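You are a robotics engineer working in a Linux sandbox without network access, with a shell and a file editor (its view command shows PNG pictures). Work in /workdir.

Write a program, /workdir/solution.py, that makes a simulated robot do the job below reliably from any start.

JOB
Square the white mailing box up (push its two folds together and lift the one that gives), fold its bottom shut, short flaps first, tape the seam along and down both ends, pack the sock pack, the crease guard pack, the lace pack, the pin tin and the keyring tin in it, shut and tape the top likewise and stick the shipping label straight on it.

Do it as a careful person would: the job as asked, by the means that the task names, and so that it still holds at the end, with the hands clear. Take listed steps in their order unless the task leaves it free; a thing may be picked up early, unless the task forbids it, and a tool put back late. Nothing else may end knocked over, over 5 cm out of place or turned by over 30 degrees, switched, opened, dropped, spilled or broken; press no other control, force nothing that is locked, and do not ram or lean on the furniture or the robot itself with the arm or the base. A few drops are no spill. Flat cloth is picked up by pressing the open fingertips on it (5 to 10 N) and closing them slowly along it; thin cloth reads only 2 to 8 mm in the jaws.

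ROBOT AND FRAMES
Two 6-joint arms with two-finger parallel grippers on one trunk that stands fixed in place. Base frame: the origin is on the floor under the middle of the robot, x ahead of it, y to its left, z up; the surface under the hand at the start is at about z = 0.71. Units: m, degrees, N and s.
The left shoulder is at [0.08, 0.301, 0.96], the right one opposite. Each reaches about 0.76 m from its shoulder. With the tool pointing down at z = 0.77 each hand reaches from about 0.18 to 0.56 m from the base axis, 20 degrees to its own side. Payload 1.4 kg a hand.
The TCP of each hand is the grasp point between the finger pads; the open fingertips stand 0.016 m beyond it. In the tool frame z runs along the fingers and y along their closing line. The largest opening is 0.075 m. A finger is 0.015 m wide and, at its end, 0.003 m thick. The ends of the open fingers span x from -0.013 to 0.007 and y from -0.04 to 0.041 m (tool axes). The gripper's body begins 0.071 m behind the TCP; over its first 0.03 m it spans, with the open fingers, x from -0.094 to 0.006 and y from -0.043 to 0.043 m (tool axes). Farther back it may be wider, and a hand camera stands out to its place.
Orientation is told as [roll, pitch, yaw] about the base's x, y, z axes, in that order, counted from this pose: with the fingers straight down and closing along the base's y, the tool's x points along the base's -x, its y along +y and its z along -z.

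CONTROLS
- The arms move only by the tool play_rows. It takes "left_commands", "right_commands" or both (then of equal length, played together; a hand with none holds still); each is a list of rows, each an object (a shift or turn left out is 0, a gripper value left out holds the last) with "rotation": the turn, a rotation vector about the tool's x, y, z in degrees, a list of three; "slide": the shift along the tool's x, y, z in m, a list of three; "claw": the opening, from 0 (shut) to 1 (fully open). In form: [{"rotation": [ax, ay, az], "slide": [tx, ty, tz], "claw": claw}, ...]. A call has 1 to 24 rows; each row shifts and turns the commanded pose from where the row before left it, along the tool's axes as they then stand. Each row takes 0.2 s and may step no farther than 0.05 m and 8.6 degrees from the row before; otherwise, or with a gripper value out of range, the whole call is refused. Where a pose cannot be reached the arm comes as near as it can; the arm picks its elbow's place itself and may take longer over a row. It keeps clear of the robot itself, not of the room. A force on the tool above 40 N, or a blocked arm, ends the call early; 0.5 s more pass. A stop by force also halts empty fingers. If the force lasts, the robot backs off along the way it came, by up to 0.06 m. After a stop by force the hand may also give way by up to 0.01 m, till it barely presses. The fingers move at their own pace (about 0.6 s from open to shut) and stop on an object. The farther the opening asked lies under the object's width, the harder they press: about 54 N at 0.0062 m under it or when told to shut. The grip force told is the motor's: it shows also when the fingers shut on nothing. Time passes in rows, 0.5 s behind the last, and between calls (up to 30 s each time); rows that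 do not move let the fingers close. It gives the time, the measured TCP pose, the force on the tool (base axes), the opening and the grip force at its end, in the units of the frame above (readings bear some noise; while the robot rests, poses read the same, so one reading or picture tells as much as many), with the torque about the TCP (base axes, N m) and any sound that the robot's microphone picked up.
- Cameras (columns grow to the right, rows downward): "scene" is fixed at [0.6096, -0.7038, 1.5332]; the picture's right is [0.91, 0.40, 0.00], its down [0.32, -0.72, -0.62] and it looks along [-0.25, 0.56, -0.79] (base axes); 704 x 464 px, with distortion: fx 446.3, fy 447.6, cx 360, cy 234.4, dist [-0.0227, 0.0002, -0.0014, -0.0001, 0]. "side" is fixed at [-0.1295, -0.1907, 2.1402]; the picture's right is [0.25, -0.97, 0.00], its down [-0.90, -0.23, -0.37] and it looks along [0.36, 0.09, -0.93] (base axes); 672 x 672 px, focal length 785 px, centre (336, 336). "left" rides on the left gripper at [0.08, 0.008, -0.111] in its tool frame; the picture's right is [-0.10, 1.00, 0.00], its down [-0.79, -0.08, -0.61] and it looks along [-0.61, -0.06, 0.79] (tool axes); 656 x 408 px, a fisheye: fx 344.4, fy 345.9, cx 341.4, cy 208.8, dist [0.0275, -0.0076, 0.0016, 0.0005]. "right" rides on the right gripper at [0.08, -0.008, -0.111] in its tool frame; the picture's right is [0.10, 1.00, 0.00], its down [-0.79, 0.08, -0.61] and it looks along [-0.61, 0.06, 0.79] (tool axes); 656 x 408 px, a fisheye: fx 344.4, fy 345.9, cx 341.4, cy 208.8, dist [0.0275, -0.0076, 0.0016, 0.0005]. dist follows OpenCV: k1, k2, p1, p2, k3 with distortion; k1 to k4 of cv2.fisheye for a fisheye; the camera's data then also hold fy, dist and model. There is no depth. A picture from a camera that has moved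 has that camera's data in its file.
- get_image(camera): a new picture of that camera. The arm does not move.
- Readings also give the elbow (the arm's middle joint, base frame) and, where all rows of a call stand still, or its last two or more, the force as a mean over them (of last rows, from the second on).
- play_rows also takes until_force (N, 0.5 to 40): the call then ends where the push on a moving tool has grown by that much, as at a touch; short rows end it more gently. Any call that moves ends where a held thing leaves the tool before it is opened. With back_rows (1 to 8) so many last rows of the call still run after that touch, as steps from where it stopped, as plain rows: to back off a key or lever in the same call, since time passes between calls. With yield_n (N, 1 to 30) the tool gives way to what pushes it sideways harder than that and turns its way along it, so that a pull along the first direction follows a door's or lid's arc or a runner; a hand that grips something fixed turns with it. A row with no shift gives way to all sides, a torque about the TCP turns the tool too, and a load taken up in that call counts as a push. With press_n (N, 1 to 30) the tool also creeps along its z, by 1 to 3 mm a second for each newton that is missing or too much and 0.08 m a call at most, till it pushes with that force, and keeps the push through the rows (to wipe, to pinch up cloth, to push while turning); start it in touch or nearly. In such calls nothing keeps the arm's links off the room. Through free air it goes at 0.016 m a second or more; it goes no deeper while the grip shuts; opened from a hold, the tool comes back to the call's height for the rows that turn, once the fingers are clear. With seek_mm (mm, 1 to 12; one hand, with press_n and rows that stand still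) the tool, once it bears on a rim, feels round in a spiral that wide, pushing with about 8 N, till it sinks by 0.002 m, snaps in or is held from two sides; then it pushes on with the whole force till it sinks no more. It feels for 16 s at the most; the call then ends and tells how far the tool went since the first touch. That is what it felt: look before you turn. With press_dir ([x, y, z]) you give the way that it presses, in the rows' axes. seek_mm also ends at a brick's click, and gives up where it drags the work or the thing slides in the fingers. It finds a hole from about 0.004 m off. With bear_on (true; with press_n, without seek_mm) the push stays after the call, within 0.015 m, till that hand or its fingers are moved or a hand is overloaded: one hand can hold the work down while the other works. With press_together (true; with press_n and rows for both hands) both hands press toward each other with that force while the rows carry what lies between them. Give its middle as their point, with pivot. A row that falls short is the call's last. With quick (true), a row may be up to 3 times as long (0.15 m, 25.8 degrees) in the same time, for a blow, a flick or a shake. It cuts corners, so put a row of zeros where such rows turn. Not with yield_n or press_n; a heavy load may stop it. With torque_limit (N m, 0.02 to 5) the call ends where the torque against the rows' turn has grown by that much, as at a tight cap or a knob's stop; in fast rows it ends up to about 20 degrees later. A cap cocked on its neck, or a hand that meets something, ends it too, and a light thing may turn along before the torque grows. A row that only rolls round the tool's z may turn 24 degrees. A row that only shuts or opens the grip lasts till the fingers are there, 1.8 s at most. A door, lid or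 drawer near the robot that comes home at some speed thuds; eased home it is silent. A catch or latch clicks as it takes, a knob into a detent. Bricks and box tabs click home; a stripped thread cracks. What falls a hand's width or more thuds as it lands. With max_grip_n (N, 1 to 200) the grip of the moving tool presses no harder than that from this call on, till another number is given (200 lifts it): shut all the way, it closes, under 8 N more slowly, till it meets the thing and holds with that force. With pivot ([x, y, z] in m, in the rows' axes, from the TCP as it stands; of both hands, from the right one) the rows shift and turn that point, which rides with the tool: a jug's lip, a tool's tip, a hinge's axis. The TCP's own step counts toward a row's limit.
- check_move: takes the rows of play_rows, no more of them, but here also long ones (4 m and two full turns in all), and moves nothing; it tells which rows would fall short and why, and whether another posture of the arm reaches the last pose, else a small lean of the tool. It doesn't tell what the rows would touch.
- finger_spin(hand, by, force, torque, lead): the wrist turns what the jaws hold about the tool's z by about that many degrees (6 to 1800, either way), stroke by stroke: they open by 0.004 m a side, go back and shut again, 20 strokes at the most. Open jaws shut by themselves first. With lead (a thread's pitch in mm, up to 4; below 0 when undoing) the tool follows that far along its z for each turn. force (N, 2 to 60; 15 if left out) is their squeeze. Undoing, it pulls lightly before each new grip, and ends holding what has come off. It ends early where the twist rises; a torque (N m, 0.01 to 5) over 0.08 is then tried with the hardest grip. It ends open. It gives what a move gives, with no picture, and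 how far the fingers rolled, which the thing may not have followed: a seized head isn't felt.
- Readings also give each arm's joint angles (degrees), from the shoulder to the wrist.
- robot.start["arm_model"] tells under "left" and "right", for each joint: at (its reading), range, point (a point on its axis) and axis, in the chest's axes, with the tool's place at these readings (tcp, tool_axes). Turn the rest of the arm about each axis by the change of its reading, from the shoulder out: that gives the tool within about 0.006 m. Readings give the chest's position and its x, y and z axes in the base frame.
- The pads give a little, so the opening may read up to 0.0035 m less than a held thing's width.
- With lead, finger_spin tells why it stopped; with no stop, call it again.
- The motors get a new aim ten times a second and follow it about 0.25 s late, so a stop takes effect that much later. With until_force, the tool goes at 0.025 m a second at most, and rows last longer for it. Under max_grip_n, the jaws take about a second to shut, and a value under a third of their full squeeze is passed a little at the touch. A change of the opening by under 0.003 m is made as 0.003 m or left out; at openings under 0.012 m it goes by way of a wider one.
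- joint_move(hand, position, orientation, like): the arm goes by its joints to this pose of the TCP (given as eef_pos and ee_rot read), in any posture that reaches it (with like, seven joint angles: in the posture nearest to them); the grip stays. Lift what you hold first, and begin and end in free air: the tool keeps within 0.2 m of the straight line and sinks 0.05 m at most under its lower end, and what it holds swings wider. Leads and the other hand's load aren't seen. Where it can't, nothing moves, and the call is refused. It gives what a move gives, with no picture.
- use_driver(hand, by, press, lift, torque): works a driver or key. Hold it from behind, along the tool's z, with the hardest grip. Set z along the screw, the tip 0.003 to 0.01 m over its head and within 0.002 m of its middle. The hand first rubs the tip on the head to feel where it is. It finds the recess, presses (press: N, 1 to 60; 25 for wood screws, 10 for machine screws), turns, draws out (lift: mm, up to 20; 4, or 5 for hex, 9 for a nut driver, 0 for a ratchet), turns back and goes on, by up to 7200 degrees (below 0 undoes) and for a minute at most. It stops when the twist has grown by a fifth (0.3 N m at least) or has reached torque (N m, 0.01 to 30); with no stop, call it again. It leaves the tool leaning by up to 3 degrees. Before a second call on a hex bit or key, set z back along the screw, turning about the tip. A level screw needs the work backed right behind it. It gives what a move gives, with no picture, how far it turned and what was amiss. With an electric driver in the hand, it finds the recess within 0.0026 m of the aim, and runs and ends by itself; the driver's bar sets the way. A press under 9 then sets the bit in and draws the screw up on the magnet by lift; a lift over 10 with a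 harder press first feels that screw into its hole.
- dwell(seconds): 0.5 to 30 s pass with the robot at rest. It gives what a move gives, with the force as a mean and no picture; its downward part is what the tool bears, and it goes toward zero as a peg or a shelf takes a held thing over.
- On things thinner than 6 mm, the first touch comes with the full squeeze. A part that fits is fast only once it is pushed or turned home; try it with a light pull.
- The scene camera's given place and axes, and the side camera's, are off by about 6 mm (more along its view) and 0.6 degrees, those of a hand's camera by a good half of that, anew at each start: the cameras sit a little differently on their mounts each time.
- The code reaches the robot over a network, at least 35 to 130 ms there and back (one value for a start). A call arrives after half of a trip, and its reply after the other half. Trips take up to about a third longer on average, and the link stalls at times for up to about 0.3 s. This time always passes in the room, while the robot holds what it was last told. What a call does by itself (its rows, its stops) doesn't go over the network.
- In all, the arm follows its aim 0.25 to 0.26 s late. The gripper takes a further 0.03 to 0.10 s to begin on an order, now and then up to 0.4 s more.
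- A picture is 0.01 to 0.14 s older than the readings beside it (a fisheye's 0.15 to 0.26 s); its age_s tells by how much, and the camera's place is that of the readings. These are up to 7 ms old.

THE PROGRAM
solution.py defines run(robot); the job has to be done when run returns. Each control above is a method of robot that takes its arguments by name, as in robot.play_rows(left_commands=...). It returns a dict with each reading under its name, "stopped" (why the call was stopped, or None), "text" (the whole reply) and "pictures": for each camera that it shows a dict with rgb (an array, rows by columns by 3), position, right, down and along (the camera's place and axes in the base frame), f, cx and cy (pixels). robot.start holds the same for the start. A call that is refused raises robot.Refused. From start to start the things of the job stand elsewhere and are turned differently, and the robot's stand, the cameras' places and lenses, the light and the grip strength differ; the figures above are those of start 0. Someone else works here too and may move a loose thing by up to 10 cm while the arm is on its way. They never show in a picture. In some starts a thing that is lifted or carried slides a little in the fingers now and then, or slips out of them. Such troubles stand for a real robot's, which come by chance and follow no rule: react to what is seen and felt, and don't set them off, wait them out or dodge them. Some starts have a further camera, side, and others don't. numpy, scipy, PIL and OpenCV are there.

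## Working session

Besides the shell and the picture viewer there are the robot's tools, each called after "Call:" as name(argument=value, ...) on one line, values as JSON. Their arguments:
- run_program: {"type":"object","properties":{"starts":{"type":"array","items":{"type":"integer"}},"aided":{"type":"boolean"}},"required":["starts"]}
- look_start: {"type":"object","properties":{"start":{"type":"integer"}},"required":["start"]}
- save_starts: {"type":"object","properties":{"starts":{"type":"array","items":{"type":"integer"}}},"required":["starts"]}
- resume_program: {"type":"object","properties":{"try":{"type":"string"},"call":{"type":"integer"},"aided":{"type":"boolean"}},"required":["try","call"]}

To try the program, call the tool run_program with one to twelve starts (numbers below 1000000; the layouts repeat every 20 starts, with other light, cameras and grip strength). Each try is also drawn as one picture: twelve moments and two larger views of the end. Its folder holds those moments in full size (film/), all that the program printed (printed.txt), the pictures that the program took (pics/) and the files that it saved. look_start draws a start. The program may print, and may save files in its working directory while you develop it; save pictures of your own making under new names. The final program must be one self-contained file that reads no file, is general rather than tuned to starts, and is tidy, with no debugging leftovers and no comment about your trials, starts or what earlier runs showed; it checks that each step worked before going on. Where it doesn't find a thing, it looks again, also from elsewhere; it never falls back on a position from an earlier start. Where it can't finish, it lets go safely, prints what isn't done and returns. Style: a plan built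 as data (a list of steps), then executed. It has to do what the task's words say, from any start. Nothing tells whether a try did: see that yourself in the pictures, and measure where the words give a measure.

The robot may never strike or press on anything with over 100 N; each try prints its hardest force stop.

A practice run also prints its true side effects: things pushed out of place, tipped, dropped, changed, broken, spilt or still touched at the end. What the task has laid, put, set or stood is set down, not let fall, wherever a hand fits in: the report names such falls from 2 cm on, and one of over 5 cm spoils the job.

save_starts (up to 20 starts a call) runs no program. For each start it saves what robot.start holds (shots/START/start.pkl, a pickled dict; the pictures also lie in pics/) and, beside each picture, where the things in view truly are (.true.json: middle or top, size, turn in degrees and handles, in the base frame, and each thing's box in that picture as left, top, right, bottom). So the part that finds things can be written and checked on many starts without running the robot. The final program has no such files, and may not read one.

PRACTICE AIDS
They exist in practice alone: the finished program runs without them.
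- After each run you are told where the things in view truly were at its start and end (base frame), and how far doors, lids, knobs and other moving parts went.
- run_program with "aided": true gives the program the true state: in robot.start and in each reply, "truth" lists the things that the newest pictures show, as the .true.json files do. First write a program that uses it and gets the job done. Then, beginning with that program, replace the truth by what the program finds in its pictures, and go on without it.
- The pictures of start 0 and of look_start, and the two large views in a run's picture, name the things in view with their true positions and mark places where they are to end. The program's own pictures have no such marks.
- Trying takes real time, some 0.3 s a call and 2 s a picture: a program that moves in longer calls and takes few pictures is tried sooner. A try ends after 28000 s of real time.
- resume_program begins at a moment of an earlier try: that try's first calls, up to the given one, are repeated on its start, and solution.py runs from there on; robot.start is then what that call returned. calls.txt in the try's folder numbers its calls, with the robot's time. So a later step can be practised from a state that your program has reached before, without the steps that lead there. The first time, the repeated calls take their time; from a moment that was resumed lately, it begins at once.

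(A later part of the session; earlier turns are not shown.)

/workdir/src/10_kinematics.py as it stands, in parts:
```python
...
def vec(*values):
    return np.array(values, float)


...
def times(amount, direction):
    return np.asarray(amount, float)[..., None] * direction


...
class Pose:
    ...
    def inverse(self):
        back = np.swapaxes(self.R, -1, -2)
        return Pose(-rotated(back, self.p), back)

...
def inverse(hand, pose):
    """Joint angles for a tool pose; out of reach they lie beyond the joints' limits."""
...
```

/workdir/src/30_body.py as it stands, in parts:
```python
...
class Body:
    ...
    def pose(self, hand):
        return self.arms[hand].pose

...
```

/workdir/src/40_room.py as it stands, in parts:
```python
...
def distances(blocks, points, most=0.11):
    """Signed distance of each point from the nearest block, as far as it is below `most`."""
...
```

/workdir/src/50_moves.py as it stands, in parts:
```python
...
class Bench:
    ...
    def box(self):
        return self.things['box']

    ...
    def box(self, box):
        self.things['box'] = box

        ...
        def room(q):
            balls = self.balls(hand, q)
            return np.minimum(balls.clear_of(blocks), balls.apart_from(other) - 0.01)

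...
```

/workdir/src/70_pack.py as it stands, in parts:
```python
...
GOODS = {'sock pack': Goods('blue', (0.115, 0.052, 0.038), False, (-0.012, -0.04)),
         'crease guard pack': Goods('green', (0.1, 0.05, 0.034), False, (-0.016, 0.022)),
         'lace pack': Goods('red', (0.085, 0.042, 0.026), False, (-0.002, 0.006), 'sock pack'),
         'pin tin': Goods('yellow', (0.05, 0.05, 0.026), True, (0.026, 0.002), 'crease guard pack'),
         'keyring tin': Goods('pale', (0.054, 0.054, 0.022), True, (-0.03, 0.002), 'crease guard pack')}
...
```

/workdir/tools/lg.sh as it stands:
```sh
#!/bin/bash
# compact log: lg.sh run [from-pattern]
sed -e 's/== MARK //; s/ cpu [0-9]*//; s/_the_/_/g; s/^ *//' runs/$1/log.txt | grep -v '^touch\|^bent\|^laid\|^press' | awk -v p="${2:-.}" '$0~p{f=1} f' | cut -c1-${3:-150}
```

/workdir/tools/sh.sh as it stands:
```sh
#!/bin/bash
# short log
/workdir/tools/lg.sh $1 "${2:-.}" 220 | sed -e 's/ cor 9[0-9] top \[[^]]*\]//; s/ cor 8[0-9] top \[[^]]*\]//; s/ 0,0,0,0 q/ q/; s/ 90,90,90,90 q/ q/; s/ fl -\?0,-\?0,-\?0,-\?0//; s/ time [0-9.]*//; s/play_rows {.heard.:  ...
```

```bash
cd /workdir && tools/sh.sh 089_start190 'pack_sock' | cut -c1-200; cat src/70_pack*
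```

```text
pack_sock_pack#0 c448
find #35 sock pack 0.390 -0.048 0.734 yaw 90.4 q 0.44 w 104 err -2 -1 -2 -0.6
pack_crease_guard_pack#0 c485
find #38 crease guard pack 0.293 -0.016 0.740 yaw -0.1 q 0.31 w 72 err -22 33 7 89.9 BAD
pack_lace_pack#0 c521
find #41 lace pack 0.379 -0.050 0.766 yaw 90.6 q 0.38 w 141 err -4 -1 -2 -0.4
pack_pin_tin#0 c554
packing pin tin [ 40.9   9.9   0.4  -0.1   0.5   3.1 -17.   -0.  -10.   21. ] -0.9755
pack the pin tin: the left hand cannot reach where it has to go
find #44 pin tin 0.451 0.153 0.729 yaw 0.0 q 0.43 w 124 err -5 2 0 0.0
set_box_on_work_spot#0 c593
find #46 box 0.370 -0.037 0.762 yaw 86.1 0,0,2,-2 q 0.29 w 521 err -2 1 0 -0.5 cor -1 fl 1,-0,1,-2
pack_pin_tin#1 c610
packing pin tin [ 84.    2.8  -0.1  -0.    0.4   1.5 -22.   -0.1 -10.    1.5] -2.798
pack the pin tin: no way to take the pin tin and lay it in the box
find #47 pin tin 0.451 0.152 0.729 yaw 0.0 q 0.44 w 124 err -5 1 0 0.0
pack_pin_tin#2 c615
packing pin tin [ 89.1  -0.    0.2  -0.   -1.   -0.1 -22.    0.  -10.    9.4] -2.777
pack the pin tin: no way to take the pin tin and lay it in the box
find #48 pin tin 0.451 0.152 0.729 yaw 0.0 q 0.45 w 124 err -5 1 0 0.0
pack_pin_tin#3 c620
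packing pin tin [-19.4  -0.1  -0.1  -0.   -0.3   0.  -22.    0.  -10.    1.6] -2.754
pack the pin tin: no way to take the pin tin and lay it in the box
find #49 pin tin 0.451 0.151 0.729 yaw 0.0 q 0.46 w 124 err -5 0 0 0.0
pack_pin_tin#4 c625
packing pin tin [ 55.4  -0.    0.   -0.   -0.9  -0.1 -22.    0.1 -10.    1.4] -2.751
pack the pin tin: no way to take the pin tin and lay it in the box
find #50 pin tin 0.451 0.152 0.729 yaw 0.0 q 0.44 w 125 err -5 1 0 0.0
stopped c630


# ---------------------------------------------------------------- packing

class Goods(NamedTuple):
    """A thing to pack, and its place on the floor of the box or on the thing under it."""
    colour: str
    size: tuple
    round: bool
    place: tuple
    under: str = None


# Two rows, as long as the hand fits in only lengthwise, and far enough right for the left flap to bend into the box.
GOODS = {'sock pack': Goods('blue', (0.115, 0.052, 0.038), False, (-0.012, -0.04)),
         'crease guard pack': Goods('green', (0.1, 0.05, 0.034), False, (-0.016, 0.022)),
         'lace pack': Goods('red', (0.085, 0.042, 0.026), False, (-0.002, 0.006), 'sock pack'),
         'pin tin': Goods('yellow', (0.05, 0.05, 0.026), True, (0.026, 0.002), 'crease guard pack'),
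         'keyring tin': Goods('pale', (0.054, 0.054, 0.022), True, (-0.03, 0.002), 'crease guard pack')}
FLOOR = CARD - HEIGHT / 2
PACK_FORCE = 14


class Item(Thing):
    """One of the goods as it lies: z is up and x along its longer side."""

    def __init__(self, goods, on_its_side=False):
        self.goods, self.size, self.round = goods, np.array(goods.size)[[0, 2, 1] if on_its_side else [0, 1, 2]], goods.round
        length, width, height = self.size
        parts = disc(width / 2, height) if goods.round else [Block(Pose(), self.size)]
        lines = [pieces(*ring(width / 2, z)) for z in (-height / 2, height / 2)] if goods.round else [parts[0].edges()]
        super().__init__(parts, lines, 0 if goods.round else 90, **{goods.colour: (ring(0.4 * width, 0) if goods.round else patch(length, width)) + height / 2 * Z})

    def guesses(self):
        """A pack may lie flat or on its side, and any of the goods on the ground or on another."""
        under = self.pose.p[2] - self.size[2] / 2
        levels = [under] + [level for level in (TABLE + 0.004, TABLE + 0.04) if abs(level - under) > 0.008]
        items = [self] if self.round else [self, Item(self.goods, self.size[1] == self.goods.size[1])]
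        return [item.at(Pose((*self.pose.p[:2], level + item.size[2] / 2), self.pose.R)) for level in levels for item in items]

    def likelihood(self, blocks):
        """It neither floats nor lies inside another thing."""
        under, inside = distances(blocks, self.pose(times(vec(-0.5, 0) * self.size[2], Z))) if blocks else (0, 1)
        return 1 if under < 0.01 and inside > 0 else 0.4

    def paint(self):
        halo = ring(0.5, 0) / (1 if self.round else 2 * np.abs(ring(0.5, 0)).max(axis=1, keepdims=True))
        return super().paint() + [(*self.spots, self.pose(halo * (self.size + 0.02) - self.size / 2 * Z), -1)]

    def balls(self):
        radius = self.size[1:].max() / 2
        return np.column_stack([times(np.linspace(-1, 1, 3) * (self.size[0] / 2 - radius), X), np.full(3, radius)])


def plan_packing(bench, name, spot):
    """The left hand's grasp in a thing's axes, the thing's pose once it is grasped, and the hand's poses down to a spot in the box.

    The hand reaches a far pack only at a slant; the shutting fingers then tip it on its edge. A tin may dip as it is laid."""
    item, box, arm = bench.things[name], bench.box, bench.body.arms['left']
    length, width, height = item.size
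    blocks, walls = bench.obstacles(name), box.blocks(0.08)
    goods = [block for other in GOODS if other != name for block in bench.things[other].blocks()]
    beside = [block for block in goods if box.pose.inverse()(block.pose.p)[2] > spot[2]]
    rises = vec(0.215 - spot[2] + FLOOR, 0.12, 0.05, 0)

    def on_edge(angle):
        return height / 2 * cos(angle) + width / 2 * np.abs(sin(angle))

    def plan(rows):
        spin, pitch, slant, along, flip, skew, lean, shift, aside, reach = rows.T[..., None]
        spin = spin if item.round else 180 * (np.abs(spin) > 90)
        slant = np.sign(slant) * np.maximum(np.abs(slant) - 10, 0)
        slant, dip = (0 * slant, slant) if item.round else (slant, 0 * slant)
        depth = np.minimum(0.022 + 0.02 * np.abs(sin(slant)), height - 0.003 - 0.01 * np.abs(sin(pitch)) - 0.012 * np.abs(sin(slant)))
        grasp = Pose(R=rz(spin)) @ tip_at(triple(along * (length - width), 0, height / 2 - depth), tool_axes(0, pitch))
        held = item.pose @ Pose(triple(0, 0, on_edge(slant) - height / 2), rx(slant))
        axes = rx(-lean) @ rz(skew + 180 * (flip > 0)) @ ry(dip) @ rz(-spin)
        laid = box.pose @ Pose(spot + triple(shift, aside, on_edge(np.hypot(lean, dip)) + rises), axes) @ grasp
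        outward = cross(unit((box.pose.p - shoulder('left')) * (1, 1, 0)), Z)
        tilts = turn(times(reach * vec(1, 0.3, 0, 0), outward).reshape(-1, 3)).reshape(laid.R.shape[:1] + (4, 3, 3))
        return grasp, held, Pose(laid.p, tilts @ laid.R)

    def score(rows):
        grasp, held, laid = plan(rows)
        taking, laying = arm.roughly((held @ grasp).shifted(times(vec(0.07, 0), Z))), arm.roughly(laid)
        hand, inside = bench.balls('left', taking, opening(item)), bench.balls('left', laying, width + 0.004)
        thing = Balls((laid[:, 3:] @ grasp.inverse())(item.balls()[:, :3])[:, None], np.full(3, width / 2))
        margins = [joint_margin(taking) / 10, hand.without_tips().clear_of(blocks) / 0.012, hand.clear_of(goods) / 0.008,
                   hand.clear_of(ROBOT_BLOCKS) / 0.012 - 0.9,
                   joint_margin(laying) / 10, inside.without_tips().clear_of(walls) / 0.009, inside.clear_of(ROBOT_BLOCKS) / 0.012 - 0.9,
                   inside.clear_of(goods) / 0.006 + 0.5, thing.clear_of(beside) / 0.006]
        cost = np.abs(rows) @ vec(0, 0.008, 0.015, 0.3, 0, 0.02, 0.008 if spot[2] == FLOOR else 0.02, 25, 25, 0.003)
        return np.minimum(np.concatenate(margins, axis=1).min(axis=1), 1.2) - cost

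    high = vec(180, 25, 38, 0.3, 1, 5, 22, 0.008, 0.01, 35)
    best, margin = search(score, np.r_[-high[:-1], 0], high, count=1200, rounds=9)
    note('packing', name, (best * (1, 1, 1, 1, 1, 1, 1, 1000, 1000, 1)).round(1), margin) #DEV
    if margin < -1.5:
        raise Failed(f'no way to take the {name} and lay it in the box')
    grasp, held, laid = plan(best[None])
    return grasp[0, 0], held[0, 0], laid[0]


def opening(item):
    return min(item.size[1] + 0.025, 0.075)


def spot_for(bench, name):
    """Where the middle of a thing's underside is to be, in the axes of the box."""
    goods = GOODS[name]
    if goods.under is None:
        return vec(*goods.place, FLOOR)
    under = bench.things[goods.under]
    return bench.box.pose.inverse()(under.pose.p) + (*goods.place, under.size[2] / 2)


def take_item(bench, name, grasp, held):
    body, item, taken = bench.body, bench.things[name], held @ grasp
    bench.travel({'left': taken.shifted(0.06 * Z)}, claw=opening(item))
    confirm(bench, name)
    body.move({'left': taken.shifted(0.03 * Z)})
    body.settle(['left'])
    body.move({'left': taken}, step=0.01)
    body.grip(['left'], 0, PACK_FORCE)
    bench.things[name] = item.at(held)
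    bench.load('left', Load(name, grasp, item.size[1], item.balls(), contact=grasp(TIP)))
    bench.keep_hold('left')
    body.must(body.move({'left': taken.shifted(0.07 * Z)}, step=0.015))
    bench.keep_hold('left')


def set_item_down(bench, path, lying):
    """Lower the thing in the left hand along poses, let go of it, and rise the same way."""
    body, load = bench.body, bench.loads['left']
    for pose in path[1:-1]:
        body.must(body.move({'left': pose}, step=0.018))
    body.settle(['left'])
    body.move({'left': path[-1]}, step=0.008, rest=1)
    note('laid', body.arms['left'].width, body.arms['left'].miss * 1000) #DEV
    body.grip(['left'], load.width + 0.01)
    bench.load('left', None)
    bench.things[load.name] = bench.things[load.name].at(lying)
    for pose in path[-2::-1]:
        body.move({'left': pose}, step=0.02)


def put_item_back(bench):
    load = bench.loads['left']
    lying = bench.things[load.name].pose
    path = [(lying @ load.grip).shifted(rise * Z) for rise in (0.07, 0.02, 0)]
    bench.travel({'left': path[0]})
    set_item_down(bench, path, lying)


def pack(name, bench):
    spot, box = spot_for(bench, name), bench.box
    grasp, held, laid = plan_packing(bench, name, spot)
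    bench.retire(['right'])
    take_item(bench, name, grasp, held)
    bench.travel({'left': laid[0]})
    bench.body.settle(['left'], 0.003)
    confirm(bench, 'box')
    bench.keep_hold('left')
    lying, height = laid[3] @ grasp.inverse(), bench.things[name].size[2]
    set_item_down(bench, list(laid), Pose((*lying((0, 0, -height / 2))[:2], box.pose(spot)[2] + height / 2), rz(heading(lying.axis(0)))))


def is_packed(name, bench):
    return not bench.holder(name) and np.all(np.abs(bench.box.pose.inverse()(bench.things[name].pose.p)) < vec(LENGTH, WIDTH, HEIGHT) / 2)
```

```bash
cd /workdir && python3 - <<'EOF'
import sys; sys.path.insert(0,'/workdir/tools'); from sub import sub
sub('70','''        """It neither floats nor lies inside another thing."""
        under, inside = distances(blocks, self.pose(times(vec(-0.5, 0) * self.size[2], Z))) if blocks else (0, 1)
        return 1 if under < 0.01 and inside > 0 else 0.4
''','''        """It neither floats nor pierces another thing."""
        gaps = distances(blocks, self.pose(np.vstack([-self.size[2] / 2 * Z, times(np.linspace(-0.4, 0.4, 25) * self.size[0], X)])))
        return 1 if gaps[0] < 0.01 and gaps[1:].min() > 0.001 else 0.4
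''')
sub('70','''    """Where the middle of a thing's underside is to be, in the axes of the box."""''','''    """Where the middle of a thing's underside is to be, in the axes of the box. It follows a thing under it only as far as the hand has room."""''')
sub('70','''    under = bench.things[goods.under]
    return bench.box.pose.inverse()(under.pose.p) + (*goods.place, under.size[2] / 2)
''','''    under, planned, leeway = bench.things[goods.under], vec(*GOODS[goods.under].place), 0.016 / (1 + bench.attempt)
    *place, level = bench.box.pose.inverse()(under.pose.p)
    return vec(*np.clip(place, planned - leeway, planned + leeway) + goods.place, level + under.size[2] / 2)
''')
EOF
tools/lg.sh 089_start192 . 200 | cut -c1-200;  cat src/60_box*
```

```text
find_things_on_table#0 call 0 time 0.0
survey
draw_flat_box_to_work_spot#0 call 33 time 54.9
find #2 box 0.308 0.033 0.719 yaw 89.2 cor 179 top [ 1. -0.  0.] 0,0,0,0 0,0,0,0 q 0.35 w 596 err -4 1 2 0.1 cor 1 fl -0,0,-0,0
square_box_up#0 call 50 time 107.2
square the box up: the fingertips slipped off the folds
find #4 box 0.306 0.047 0.719 yaw 90.4 cor 179 top [1. 0. 0.] 0,0,0,0 0,0,0,0 q 0.34 w 635 err -3 -0 2 -0.0 cor 1 fl -0,0,-0,0
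draw_flat_box_to_work_spot#0 call 84 time 152.8
find #6 box 0.310 0.038 0.719 yaw 89.3 cor 178 top [ 1. -0.  0.] 0,0,0,0 0,0,0,0 q 0.27 w 588 err -3 4 2 -0.1 cor 0 fl -0,0,-0,0
square_box_up#1 call 99 time 173.2
square the box up: the fingertips slipped off the folds
find #8 box 0.308 0.056 0.719 yaw 91.0 cor 178 top [1. 0. 0.] 0,0,0,0 0,0,0,0 q 0.27 w 581 err -3 5 2 -0.1 cor -0 fl 0,0,-0,-0
draw_flat_box_to_work_spot#0 call 136 time 222.2
find #10 box 0.308 0.028 0.718 yaw 88.8 cor 179 top [ 1. -0.  0.] 0,0,0,0 0,0,0,0 q 0.33 w 628 err -3 0 1 -0.1 cor 1 fl -0,0,-0,-0
square_box_up#2 call 150 time 241.6
find #12 box 0.314 0.123 0.798 yaw 91.1 cor 86 top [1. 0. 0.] 0,0,0,0 0,0,0,0 q 0.37 w 466 err -1 3 -0 -0.1 cor 0 fl -0,0,-0,-0
turn_box_bottom_up#0 call 197 time 324.1
clamp right [-123.   15.    1.   13.] -0.0914
find #14 box 0.302 -0.033 0.791 yaw 90.6 cor 72 top [1. 0. 0.] 0,0,0,0 0,0,0,0 q 0.28 w 426 err 1 -55 -1 -0.4 cor -40 fl -0,0,-0,-0 BAD
turn_box_bottom_up#1 call 217 time 362.6
clamp right [-15.   3.  -4.  -3.] -1.205
confirm #15 box shift 41 32/130 belief err 4 -42 4 -2.1 cor -49 fl -0,0,-0,-0 BAD
turn the box bottom up: the box has been moved
find #16 box 0.300 -0.080 0.785 yaw 92.4 cor 59 top [1. 0. 0.] 0,0,0,0 0,0,0,0 q 0.23 w 405 err 2 -87 -1 -0.4 cor -62 fl -0,0,-0,-0 BAD
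turn_box_bottom_up#2 call 235 time 392.0
clamp left [117.   6.   5. -10.] -0.6848
clamp right [-17. -15.  -4.  -1.] -1.763
clamp left [151.  15.   2.  15.] -0.3249
confirm #17 box shift 62 28/248 belief err 8 -55 6 2.4 cor -72 fl -0,-0,-0,-3 BAD
turn the box bottom up: the box has been moved
find #18 box 0.288 -0.120 0.781 yaw 90.7 cor 57 top [1. 0. 0.] 0,0,0,0 0,0,0,0 q 0.18 w 265 err -6 -94 -2 0.0 cor -69 fl 0,-1,-0,-1 BAD
turn_box_bottom_up#3 call 252 time 419.6
clamp left [116.   6.   5.  -8.] -1.004
clamp right [-24. -12.  -7.  -6.] -1.53
clamp left [152.  15.   1.  15.] -0.3832
clamp right [ 81. -29.  -1. -28.] -0.01824
confirm #19 box shift 55 29/221 belief err -4 -62 4 0.8 cor -77 fl 0,-1,-0,-3 BAD
turn the box bottom up: the box has been moved
find #20 box 0.292 -0.155 0.778 yaw 89.9 cor 54 top [ 1. -0.  0.] 0,0,0,0 0,0,0,0 q 0.30 w 218 err -6 -99 -2 -0.9 cor -74 fl 1,-1,-0,-1 BAD
turn_box_bottom_up#4 call 267 time 449.4
clamp left [63. 15.  0. 15.] -1.154
clamp right [-25. -13.  -2.  -6.] -1.545
clamp left [152.  15.   1.  14.] -0.3457
clamp right [ 79. -30.  -7. -24.] -0.1772
confirm #21 box shift 38 36/190 belief err -3 -114 16 -0.2 cor -93 fl 1,-1,-1,-2 BAD
turn the box bottom up: the box has been moved
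find #22 box 0.289 -0.160 0.766 yaw 89.3 cor 39 top [ 1. -0.  0.] 0,0,0,0 0,0,0,0 q 0.25 w 231 err -8 -129 0 -1.3 cor -103 fl 1,-1,-1,-1 BAD
turn_box_bottom_up#5 call 285 time 478.5
clamp left [69. 11.  3. 15.] -0.926
clamp right [-26. -14.  -4.  -9.] -1.722
clamp left [90. 21.  8. 21.] -0.6416
clamp right [-42.  20.   1.  15.] -0.8982
turn the box bottom up: the right hand cannot reach where it has to go
find #23 box 0.292 -0.159 0.765 yaw 91.7 cor 40 top [1. 0. 0.] 0,0,0,0 0,0,0,0 q 0.34 w 260 err -5 -129 -1 1.1 cor -102 fl 1,-1,-1,-1 BAD
stopped call 292 time 487.7


# ---------------------------------------------------------------- turning the box over

CLAMP_FORCE, CLAMP_WIDTH, FIRM_LEAN = 8.0, 0.04, 15.0


class Carry:
    """The way of the box, just above the table, between fingertips on its short walls.

    It comes down `tilted` on an edge, and from there it twists between the fingertips to its goal while the wrists stay up."""

    def __init__(self, bench, tilted, goal, most_lean=FIRM_LEAN):
        start, self.most_lean = bench.box.pose, most_lean
        distance, angle = start.gap(tilted)
        self.share = np.r_[0, 0, np.linspace(0, 1, 4 * int(max(angle / 9, distance / 0.03, 1)) + 1), 1, 1, 1]
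        steps = [bench.box.resting(step.p, step.R) for step in map(partial(start.toward, tilted), self.share[:-2])] + [goal] * 2
        self.poses = stacked(steps)
        self.poses.p[2:-3, 2] += 0.012
        self.inward, self.paths, self.margin = {}, {}, 1.0
        for hand in HANDS:
            self.plan(bench, hand, np.clip(start.R[2].round() + tilted.R[2].round(), -1, 1))

    def plan(self, bench, hand, up):
        """The fingertips bear high up on the wall. They carry weight only while they stand nearly square to it."""
        poses, share = self.poses, self.share
        end = np.sign(poses[0].axis(0)[1]) * SIDE[hand]
        inward = self.inward[hand] = -end * poses.axis(0)
        spots = poses((end * (LENGTH / 2 + CARD), 0.05 * up[1], 0))
        spots[[0, -1]] -= 0.018 * inward[[0, -1]]
        frames = poses.R.copy()
        frames[-2:] = turn(0.7 * poses[-3].gap(poses[-1])[1] * cross(Z, inward[-1])) @ frames[-3]
        blocks, own = bench.obstacles('box'), bench.box.at(Pose()).blocks()

        def tools(rows, at=slice(None)):
            spin, first, bulge, last = rows.T[..., None]
            lean = first + (last - first) * share[at] + 4 * bulge * share[at] * (1 - share[at])
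            R = frames[at] @ rx(spin) @ ry(np.clip(lean, -self.most_lean, self.most_lean) - 90 * end)
            rise = up[2] * (0.039 - (CLAMP_WIDTH / 2 + 0.003) * np.abs(sin(spin)) - 0.008 * np.abs(cos(spin)))
            return touching(spots[at] + times(rise, poses[at].axis(2)), inward[at], R, CLAMP_WIDTH)

        def score(rows, at=np.r_[0, 1, 4:len(share) - 4:4, -3, -2, -1]):
            q = bench.body.arms[hand].roughly(tools(rows, at))
            balls = bench.balls(hand, q, CLAMP_WIDTH)
            margins = joint_margin(q) / 8, balls.clear_of(blocks) / 0.015, balls.without_tips().seen_from(poses[at]).clear_of(own) / 0.008
            slant = np.maximum(np.abs(rows[:, 1:]).max(axis=1) - FIRM_LEAN, 0)
            return np.minimum(np.min(margins, axis=(0, 2)), 1) - np.abs(np.diff(q, axis=1)).max(axis=(1, 2)) / 300 - slant / 15

        span = vec(180, self.most_lean, 8, self.most_lean)
        best, margin = search(score, -span, span, count=200)
        note('clamp', hand, best.round(), margin) #DEV
        self.paths[hand], self.margin = tools(best[None])[0], min(self.margin, margin)

    def run(self, bench):
        if self.margin < -0.6 - (self.most_lean - FIRM_LEAN) / 15:
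            raise Failed('the hands cannot clamp the box where it is')
        body = bench.body

        def tools(at):
            return {hand: path[at] for hand, path in self.paths.items()}

        def pushes(at, force, lift):
            return {hand: force * inward[at] + lift * Z for hand, inward in self.inward.items()}

        bench.travel(tools(0), claw=CLAMP_WIDTH)
        confirm(bench, 'box')
        body.settle(HANDS)
        body.move(tools(1), step=0.007)
        body.move(tools(1), pushes(1, CLAMP_FORCE, 0.55), rest=2)
        body.must(body.follow(tools(slice(2, -2)), pushes(slice(2, -2), CLAMP_FORCE, 0.55), rest=1))
        body.move(tools(-2), pushes(-2, CLAMP_FORCE / 2, -1), step=0.007)
        body.withdraw(pushes(-1, -0.018, 0))
        bench.box = bench.box.at(self.poses[-1]).upright()


def work_spot(bench, box):
    """Where the box stands best when it is this way up, as the pose of its footprint."""
    edge, leaflet = bench.things['table'].pose.p[0], bench.things['leaflet'].pose.p[0]
    left, right = (bench.things[name].points()[:, 1] for name in BOARDS)
    x = min(max(0.365, edge + 0.105), leaflet - (0.15 if box.top[0] > 0.7 else 0.11))
    on_its_head = box.top[2] < -0.7
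    y = np.clip(np.clip(0, right.max() + 0.135, left.min() - 0.135), -0.075 if on_its_head else -0.045, 0.01)
    return Pose((x, y, TABLE), rz(90 + 2.5 * on_its_head + heading(vec(x - 0.06, y)) / 3))


def can_be_led(box):
    return box.pose.R[2, 2] > 0.7 and all(abs(box.flaps[side, 1]) < 15 for side in SHORT_SIDES + LONG_SIDES)


def box_is_placed(bench):
    """Before a step is tried again, the box has to stand more exactly."""
    box, slack = bench.box, 0.6 if bench.attempt else 1
    if can_be_led(box):
        return is_near(box.pose, work_spot(bench, box), 0.02 * slack, 6 * slack) and abs(box.corner - 90) < 6
    return is_near(box.pose, work_spot(bench, box), 0.026 * slack, 8 * slack)


def lead_box(bench, goal):
    """Pinch both upper short flaps, and so bring the open box to its goal and back into square."""
    body, box = bench.body, bench.box
    steps = [box.pose, *straight(box.pose, goal, 0.012, 3, least=5)]
    boxes = [box.at(step).sheared(corner) for step, corner in zip(steps, np.linspace(box.corner, 90 + (90 - box.corner) / 5, len(steps)))]
    paths = {}
    for hand, side in zip(HANDS, SHORT_SIDES):
        edges = stacked([state.flap(side, 1) @ Pose((FLAP - 0.008) * Z) for state in boxes])
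        way = edges[[0, 0, -1, -1]].shifted(times(vec(0.035, 0, 0, 0.035), Z))
        axes = bench.posture(hand, lambda axes: way @ Pose(R=axes), [boxes[0], boxes[-1]], axes_from(-Z, -side[0] * X), (60, 0, 0), 0.04)
        paths[hand] = edges @ Pose(R=axes)
    starts, ends = ({hand: path[at] for hand, path in paths.items()} for at in (0, -1))
    bench.travel({hand: start.shifted(0.035 * Z) for hand, start in starts.items()}, claw=0.045)
    confirm(bench, 'box')
    body.move(starts, step=0.012)
    body.grip(HANDS, 0, 30)
    body.move({hand: start.shifted(0.012 * Z) for hand, start in starts.items()}, step=0.006)
    body.must(body.follow({hand: path.shifted(0.012 * Z) for hand, path in paths.items()}, rest=2))
    body.insist(ends)
    body.move({hand: body.goal(hand).shifted(-0.012 * Z) for hand in HANDS}, step=0.005, rest=1)
    body.move(ends, step=0.005)
    body.grip(HANDS, 0.03)
    body.move({hand: end.shifted(0.035 * Z) for hand, end in ends.items()}, step=0.015)
    bench.box = boxes[-1].sheared(90.0)


def shift_box(bench):
    spot, start = work_spot(bench, bench.box), bench.box.pose
    goal = bench.box.resting(spot.p, spot.R @ rz(-heading(start.axis(0))) @ start.R)
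    if can_be_led(bench.box):
        lead_box(bench, goal)
    elif bench.box.top[2] > 0.7 and flaps_are_past(SHORT_SIDES, 50, bench):
        press_seam(bench, HANDS, 0.11, 9)
        draw_along(bench, goal, 9)
    else:
        Carry(bench, goal, goal, 30).run(bench)


def roll_box(bench):
    """Tip the box over by a quarter turn, away from the robot; or first shift it, if the hands have no room for that."""
    start = bench.box.pose
    rolled = rx(90) @ rz(-heading(start.axis(0))) @ start.R
    depth = WIDTH / 2 + CARD if abs(rolled[2, 2]) > 0.7 else HEIGHT / 2 + FLAP

    def carry_to(aside):
        spot = work_spot(bench, bench.box.at(Pose(R=rz(90) @ rolled))) @ Pose(0.018 * aside * X, rz(-5 * aside))
        goal = bench.box.resting(spot.p, spot.R @ rolled)
        return Carry(bench, goal.turned(turn(-(8 if goal.p[2] > start.p[2] else 20) * spot.axis(0)), spot(depth * Y)), goal)

    carry = carry_to(0)
    if carry.margin > 0.1:
        carry.run(bench)
    elif box_is_placed(bench):
        max(carry, carry_to(1), carry_to(-1), key=lambda way: way.margin).run(bench)
    else:
        shift_box(bench)
```

View /workdir/runs/089_start192/film.png

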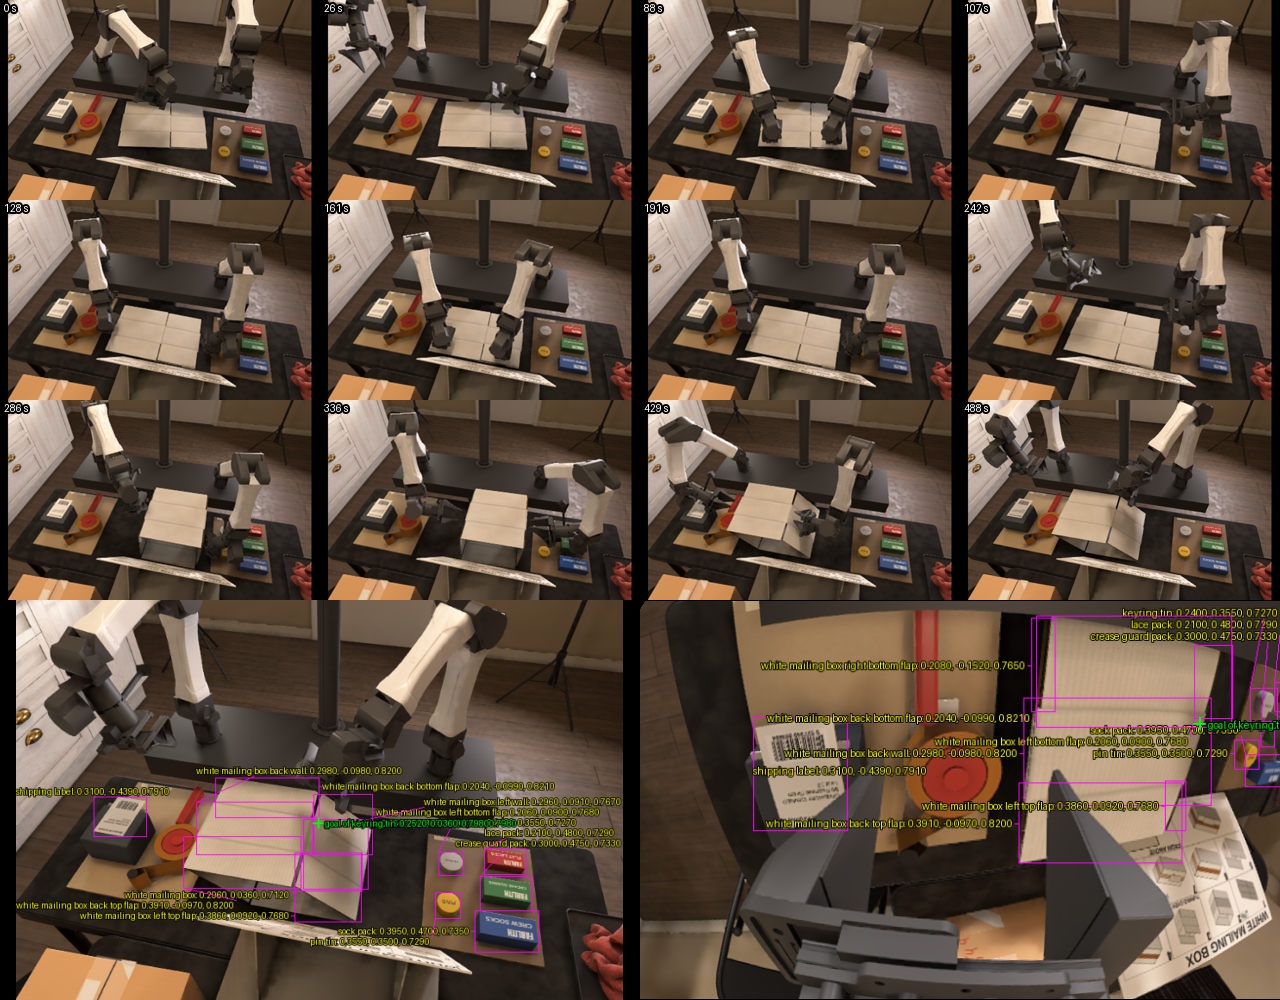

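```bash
cd /workdir && cat src/55_square*; for r in runs/08[5789]_*; do echo -n "$(basename $r): "; grep -A6 "MARK turn_the_box_bottom_up" $r/log.txt 2>/dev/null| grep -o "MARK [a-z]*_[a-z]*_[a-z]*_[a-z]*\|box 0.[0-9]* -\?0.[0-9]* 0.[0-9]* yaw [0-9.]* cor [0-9]*" | sed 's/MARK turn_the_box_bottom/T/; s/MARK.*/./' | tr '\n' ' ' | cut -c1-200; echo; done
```

```text
# ---------------------------------------------------------------- squaring the flat box up

SQUARED = 102.0


def tip_at(point, R):
    return Pose(point - rotated(R, TIP), R)


def lying(x, y, angle):
    """The pose of the flat box whose length has this heading."""
    return Pose(triple(x, y, TABLE + 0.0065), rz(angle) @ rx(90))


def flat_spots(bench):
    """A score for places (x, y, heading) of the flat box: it wants room between the boards, for the hands, and to rise."""
    boards = [Block(block.pose, 2 * block.half + Z) for name in BOARDS for block in bench.things[name].blocks()]
    leaflet, edge, things = bench.things['leaflet'].blocks(), bench.things['table'].pose.p[0], bench.obstacles('box', 'table', *BOARDS)
    flat = Box(lying(0, 0, 90), FLAT)
    folds, inside = Folds(flat), flat.pose.inverse()
    outline = inside(np.vstack([flat.points(), folds.frame(times(vec(0.015, -LENGTH - WIDTH - 0.015), Y))]) * (1, 1, 0) + TABLE * Z)
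    risen = inside(folds.box(90).points())
    tools = {'left': inside @ folds.stop(SQUARED), 'right': inside @ folds.tool(-LENGTH - WIDTH - 0.014, 0, 0)}

    def score(rows):
        poses = lying(*rows.T[..., None])
        rooms = [distances(boards + leaflet, poses(outline)), distances(ROBOT_BLOCKS + leaflet, poses(risen)) + 0.006]
        rooms += [bench.balls(hand, bench.body.arms[hand].roughly(poses @ tool), 0).clear_of(things) + 0.004 for hand, tool in tools.items()]
        x, y, angle = rows.T
        facing = 90 + angle_of(x - 0.06, y + WIDTH / 2) / 2
        room = sum(np.minimum(part.min(axis=1) / 0.018, 1) for part in rooms)
        return room - 10 * np.abs(x - max(0.35, edge + 0.1)) - 5 * np.abs(y + 0.1) - np.abs(angle - facing) / 30

    return score, search(score, (0.27, -0.22, 82), (0.47, 0.1, 100), count=80)


def is_near(pose, goal, distance, angle):
    return np.linalg.norm((pose.p - goal.p)[:2]) < distance and abs(wrap(heading(pose.axis(0)) - heading(goal.axis(0)))) < angle


def flat_box_is_placed(bench):
    pose = bench.box.pose
    if bench.box.corner < 170:
        return True
    score, (place, best) = flat_spots(bench)
    return is_near(pose, lying(*place), 0.008, 2.5) or score(vec(*pose.p[:2], heading(pose.axis(0)))[None])[0] > best - 0.45


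def draw_along(bench, goal, force):
    """Slide the box to its goal under the fingertips of both hands, which bear on it with this force; then let go."""
    body, start = bench.body, bench.box.pose
    steps = [lying(*step.p[:2], heading(step.axis(0))) for step in [start, *straight(start, goal, 0.008, 2, least=4)]]
    paths = {hand: [step @ steps[0].inverse() @ arm.target.shifted(arm.miss * (1, 1, 0)) for step in steps[1:]] for hand, arm in body.arms.items()}
    ends = {hand: path[-1] for hand, path in paths.items()}
    body.must(body.follow(paths, {hand: force * (unit(path[-1].p - path[0].p + 1e-6) / 3 - Z) for hand, path in paths.items()}, rest=2))
    body.insist(ends)
    body.move(ends, dict.fromkeys(HANDS, -force * Z))
    body.withdraw(dict.fromkeys(HANDS, 0.04 * Z))
    bench.box = bench.box.at(goal)


def drag_flat_box(bench):
    body, start, goal = bench.body, bench.box.pose, lying(*flat_spots(bench)[1][0])
    ahead = np.clip(0.37 - (start.p[0] + goal.p[0]) / 2, -0.1, 0.1)
    tips = {hand: tip_at(start((0.11 * SIDE[hand], 0.002, ahead)), rz(heading(start.axis(0)) - 90) @ tool_axes(-8 * SIDE[hand])) for hand in HANDS}
    bench.travel({hand: tip.shifted(0.04 * Z) for hand, tip in tips.items()}, claw=0)
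    confirm(bench, 'box')
    body.move(tips, step=0.012)
    body.move(tips, dict.fromkeys(HANDS, -5 * Z), rest=1)
    draw_along(bench, goal, 5)


class Folds:
    """The ground plan of the lying box: the origin is under the fold that stays down, y points away from the other."""

    def __init__(self, box):
        along = unit(box.pose.axis(0) * (1, 1, 0))
        corner = box.wall(FAR)[0].p + LENGTH / 2 * along
        self.frame = Pose((*corner[:2], TABLE), rz(heading(along) - 90))

    def slide(self, by):
        self.frame = self.frame @ Pose(by * Y)

    def box(self, angle):
        """The box whose walls have come up by this angle."""
        centre = (self.rising(angle) + (0, CARD)) / 2
        return Box(self.frame @ Pose((0, *centre), rz(90) @ rx(90)), 180 - angle)

    def tool(self, y, z, tilt):
        """Shut fingers whose inner edge is at this place, the hand leaning to the left by `tilt`."""
        R = tool_axes(-tilt)
        edge = -0.003 * R[:, 1] * (1 if y > -0.05 else -1)
        return self.frame @ tip_at(vec(0, y, z) - edge, R)

    def stop(self, angle):
        """The left fingertips against the fold that stays down. The hand leans away from the wall as that comes up."""
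        return self.tool(0, np.interp(angle, (65, 95), (0.003, 0.012)), np.interp(angle, (45, SQUARED), (30, 46)))

    def lifter(self, angle, by=(0, 0)):
        """The right fingertips on the fold that gives."""
        return self.tool(*self.rising(angle) + by, np.interp(angle, (20, 90), (-35, -22)))

    def presser(self, angle):
        """The left fingertips on the upper wall."""
        return self.frame @ tip_at(vec(0, *self.rising(angle) + (0.15, CARD)), tool_axes(-10))

    def force(self, y, z):
        return self.frame.R @ vec(0, y, z)

    @staticmethod
    def rising(angle):
        """Where the fold that gives is, when its wall has come up by this angle."""
        return vec(-LENGTH - WIDTH * cos(angle), CARD + WIDTH * sin(angle))


def tip_gap(body):
    return np.linalg.norm(body.pose('left')(TIP) - body.pose('right')(TIP))


def squeeze_folds(body, folds, left, right, force, **options):
    way = unit(folds.frame(CARD * Z) - right(TIP))
    push = {'left': -force * way * (1, 1, 0) - 3 * Z, 'right': force * way}
    body.must(body.move({'left': left, 'right': right}, push, step=0.008, swing=3, **options))


def part_folds(bench, folds, wanted):
    """Push the folds together, lifting the one that gives, until the walls part.

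    The fingertips' edges must bear on the middle of the folds: on the outer corners they would hold the box shut."""
    body, span, stop = bench.body, LENGTH + WIDTH, folds.stop(0)
    beside = partial(folds.tool, -span - 0.014)
    bench.travel({'left': stop.shifted(0.05 * Z), 'right': beside(0.05, 0)}, claw=0)
    confirm(bench, 'box')
    body.move({'left': stop.shifted(0.012 * Z), 'right': beside(0.012, 0)})
    body.settle(HANDS)
    body.move({'left': stop, 'right': beside(0, 0)}, dict.fromkeys(HANDS, -3 * Z), step=0.005, rest=1)
    height = wanted = wanted + np.clip(body.pose('right')(TIP)[2] - TABLE, -0.003, 0.003)
    note('touch', body.pose('left')(TIP)[2] - TABLE - 0.0015, body.pose('right')(TIP)[2] - TABLE) #DEV
    body.move({'right': folds.tool(-span - 0.006, height, 0)}, step=0.004)
    body.settle(['right'], 0.001)
    for _ in range(4):
        body.move({'right': folds.tool(-span, height, 0)}, step=0.003, rest=1)
        note('height', body.pose('right')(TIP)[2] - TABLE - wanted, verbose=1) #DEV
        error = TABLE + wanted - body.pose('right')(TIP)[2]
        if abs(error) < 0.0008:
            break
        height += 0.8 * error
    squeeze_folds(body, folds, stop, folds.tool(-span, height, 0), 5, rest=1)
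    lifted = partial(folds.tool, -span * cos(7), height + span * sin(7))
    squeeze_folds(body, folds, stop, lifted(0), 6)
    squeeze_folds(body, folds, stop, lifted(-35), 7, rest=1)
    flat = tip_gap(body)
    for force in (11, 14, 17, 20, 23):
        squeeze_folds(body, folds, stop, lifted(-35), force, rest=3)
        note('press', force, flat - tip_gap(body), body.arms['left'].force[1], body.arms['right'].force[1]) #DEV
        if body.arms['left'].force[1] - body.arms['right'].force[1] < 8:
            raise Failed('the fingertips slipped off the folds')
        if flat - tip_gap(body) > 0.0025:
            return
    raise Failed('the folds did not give')


def catch_folds(bench, folds, angle):
    """Put the fingertips to the folds of a box that is partly open."""
    stop = folds.stop(angle)
    bench.travel({'left': stop.shifted(folds.force(0.025, 0.035)), 'right': folds.lifter(angle, (-0.03, 0.01))}, claw=0)
    confirm(bench, 'box')
    bench.body.move({'left': stop.shifted(folds.force(0.01, 0.004))}, step=0.012)
    bench.body.settle(HANDS)
    squeeze_folds(bench.body, folds, stop, folds.lifter(angle), 0)


def raise_walls(body, folds, start):
    """Carry the fold that gives along its arc to past square, where the right hand alone can hold it for a moment."""
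    for angle in np.linspace(start, SQUARED, int((SQUARED - start) / 13) + 2)[1:]:
        squeeze_folds(body, folds, folds.stop(angle), folds.lifter(angle), np.interp(angle, (20, 40, 60, 100), (10, 7, 5, 4)))
    body.move({'right': folds.lifter(SQUARED)}, {'right': folds.force(2.5, -12)}, rest=1)
    for place in (0.05, 0.07, 46), (0.08, 0.2, 35), (-0.05, 0.205, 10):
        body.move({'left': folds.tool(*place)})


def bend_over(body, folds, seconds):
    """With the left fingertips on the upper wall, hold the box far past square, so that its creases take a set."""
    pushes, angles = {'left': folds.force(1.5, -10), 'right': 0 * Z}, between(SQUARED, 135, 3)
    body.move({'left': folds.presser(SQUARED)}, step=0.01)
    body.move({'left': folds.presser(SQUARED)}, {'left': folds.force(1, -8)}, rest=1)
    body.follow({'left': map(folds.presser, angles), 'right': map(folds.lifter, angles)},
                {hand: stretched([body.arms[hand].push, push], len(angles)) for hand, push in pushes.items()}, rest=1)
    note('bent', *(body.arms[hand].miss * 1000 for hand in HANDS), body.arms['left'].force) #DEV
    body.move({'right': folds.lifter(90, (-0.04, 0.02))})
    body.call('dwell', seconds=seconds)
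    angles = between(135, 95, 4)
    body.follow({'left': map(folds.presser, angles)}, {'left': stretched([pushes['left'], -2 * Z, 0 * Z], len(angles))})
    body.move({'left': folds.presser(90).shifted(0.04 * Z)}, step=0.015)


def square_box(bench):
    folds, angle = Folds(bench.box), 180 - bench.box.corner
    folds.slide(0.006)
    if angle < 10:
        part_folds(bench, folds, (0.0095, 0.0105, 0.0085)[bench.attempt % 3])
    else:
        catch_folds(bench, folds, angle)
    bench.box = folds.box(60)
    raise_walls(bench.body, folds, max(angle, 20))
    bend_over(bench.body, folds, 14)
    bench.box = folds.box(90)


def box_is_square(bench):
    return bench.box.corner < 98
085_start101: 
085_start102: 
085_start103: 
085_start105: 
085_start106: 
085_start107: 
085_start109: 
085_start110: 
085_start112: 
085_start113: 
085_start115: 
085_start117: 
087_start140: T box 0.361 -0.001 0.846 yaw 90.2 cor 89 . box 0.361 -0.001 0.846 yaw 90.0 cor 89 . box 0.360 -0.000 0.846 yaw 88.3 cor 89 . 

087_start143: T box 0.414 -0.000 0.846 yaw 89.1 cor 91 . box 0.414 0.001 0.846 yaw 89.4 cor 90 . box 0.421 0.001 0.847 yaw 84.3 cor 90 . 

087_start145: T box 0.362 -0.032 0.846 yaw 88.2 cor 86 . box 0.339 -0.115 0.846 yaw 87.3 cor 89 . 

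087_start147: T box 0.426 -0.043 0.846 yaw 93.0 cor 81 . box 0.426 -0.043 0.846 yaw 93.0 cor 81 . 

087_start149: T box 0.367 0.002 0.846 yaw 88.9 cor 90 . box 0.367 0.002 0.846 yaw 89.1 cor 90 . box 0.371 0.002 0.846 yaw 87.5 cor 90 . 

087_start152: T box 0.339 -0.004 0.846 yaw 89.4 cor 91 . box 0.341 -0.005 0.846 yaw 89.7 cor 90 . box 0.340 -0.004 0.846 yaw 89.1 cor 90 . 

087_start157: T box 0.415 -0.001 0.846 yaw 90.8 cor 88 . box 0.415 -0.002 0.846 yaw 90.6 cor 88 . box 0.418 -0.004 0.846 yaw 82.0 cor 90 . 

087_start158: T box 0.368 0.000 0.846 yaw 91.6 cor 86 . box 0.370 -0.000 0.846 yaw 91.7 cor 88 . box 0.372 0.000 0.846 yaw 86.1 cor 89 . 

088_start163: T box 0.409 0.002 0.846 yaw 90.8 cor 89 . box 0.408 0.002 0.845 yaw 91.0 cor 89 . box 0.414 0.002 0.848 yaw 82.0 cor 90 

088_start165: T box 0.364 -0.035 0.846 yaw 91.7 cor 83 . box 0.365 -0.037 0.847 yaw 90.3 cor 92 . 

088_start167: T box 0.402 -0.042 0.848 yaw 94.4 cor 82 . box 0.398 -0.043 0.847 yaw 89.6 cor 91 . 

088_start169: T box 0.364 0.002 0.847 yaw 91.8 cor 88 . box 0.364 0.003 0.847 yaw 91.8 cor 88 . 

088_start172: T box 0.341 -0.001 0.847 yaw 92.7 cor 91 . box 0.341 -0.001 0.847 yaw 91.7 cor 91 . 

088_start175: T box 0.367 -0.021 0.848 yaw 91.0 cor 87 . box 0.367 -0.022 0.849 yaw 91.6 cor 88 . 

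088_start177: T box 0.409 -0.002 0.847 yaw 93.7 cor 85 . box 0.407 -0.003 0.847 yaw 92.2 cor 88 . 

088_start179: T box 0.365 0.001 0.848 yaw 91.3 cor 89 . box 0.366 0.002 0.847 yaw 91.9 cor 88 . 

089_start180: T box 0.362 0.003 0.845 yaw 92.3 cor 87 . box 0.364 0.002 0.844 yaw 92.7 cor 88 . box 0.366 0.001 0.846 yaw 88.1 cor 88 . 

089_start181: T box 0.364 0.003 0.847 yaw 92.4 cor 85 . box 0.364 0.002 0.846 yaw 92.3 cor 87 . box 0.365 0.003 0.847 yaw 86.6 cor 87 . 

089_start184: T box 0.362 0.002 0.846 yaw 91.1 cor 90 . box 0.362 0.002 0.847 yaw 90.8 cor 90 . box 0.362 0.003 0.846 yaw 89.1 cor 91 . 

089_start186: T box 0.363 0.002 0.846 yaw 91.9 cor 87 . box 0.363 0.002 0.847 yaw 91.1 cor 89 . box 0.364 0.001 0.846 yaw 87.4 cor 89 . 

089_start187: T box 0.407 -0.043 0.849 yaw 97.0 cor 79 . box 0.400 -0.043 0.847 yaw 89.8 cor 92 . box 0.399 -0.044 0.849 yaw 89.5 cor 91 . 

089_start190: T box 0.366 -0.033 0.845 yaw 92.7 cor 83 . box 0.364 -0.033 0.845 yaw 90.5 cor 91 . box 0.366 -0.033 0.846 yaw 92.1 cor 89 . 

089_start191: T box 0.406 -0.000 0.845 yaw 92.0 cor 89 . box 0.405 -0.002 0.846 yaw 92.2 cor 88 . box 0.408 -0.002 0.846 yaw 86.0 cor 91 . 

089_start192: T box 0.302 -0.033 0.791 yaw 90.6 cor 72 T box 0.300 -0.080 0.785 yaw 92.4 cor 59 T box 0.288 -0.120 0.781 yaw 90.7 cor 57 T T T box 0.292 -0.159 0.765 yaw 91.7 cor 40 

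089_start193: T box 0.362 -0.041 0.848 yaw 90.1 cor 90 . box 0.361 -0.040 0.849 yaw 90.7 cor 89 . box 0.361 -0.038 0.849 yaw 87.6 cor 89 . 

089_start198: T box 0.365 0.001 0.848 yaw 91.7 cor 87 . box 0.364 0.002 0.848 yaw 91.7 cor 88 . box 0.364 0.003 0.847 yaw 86.1 cor 88 . 
```

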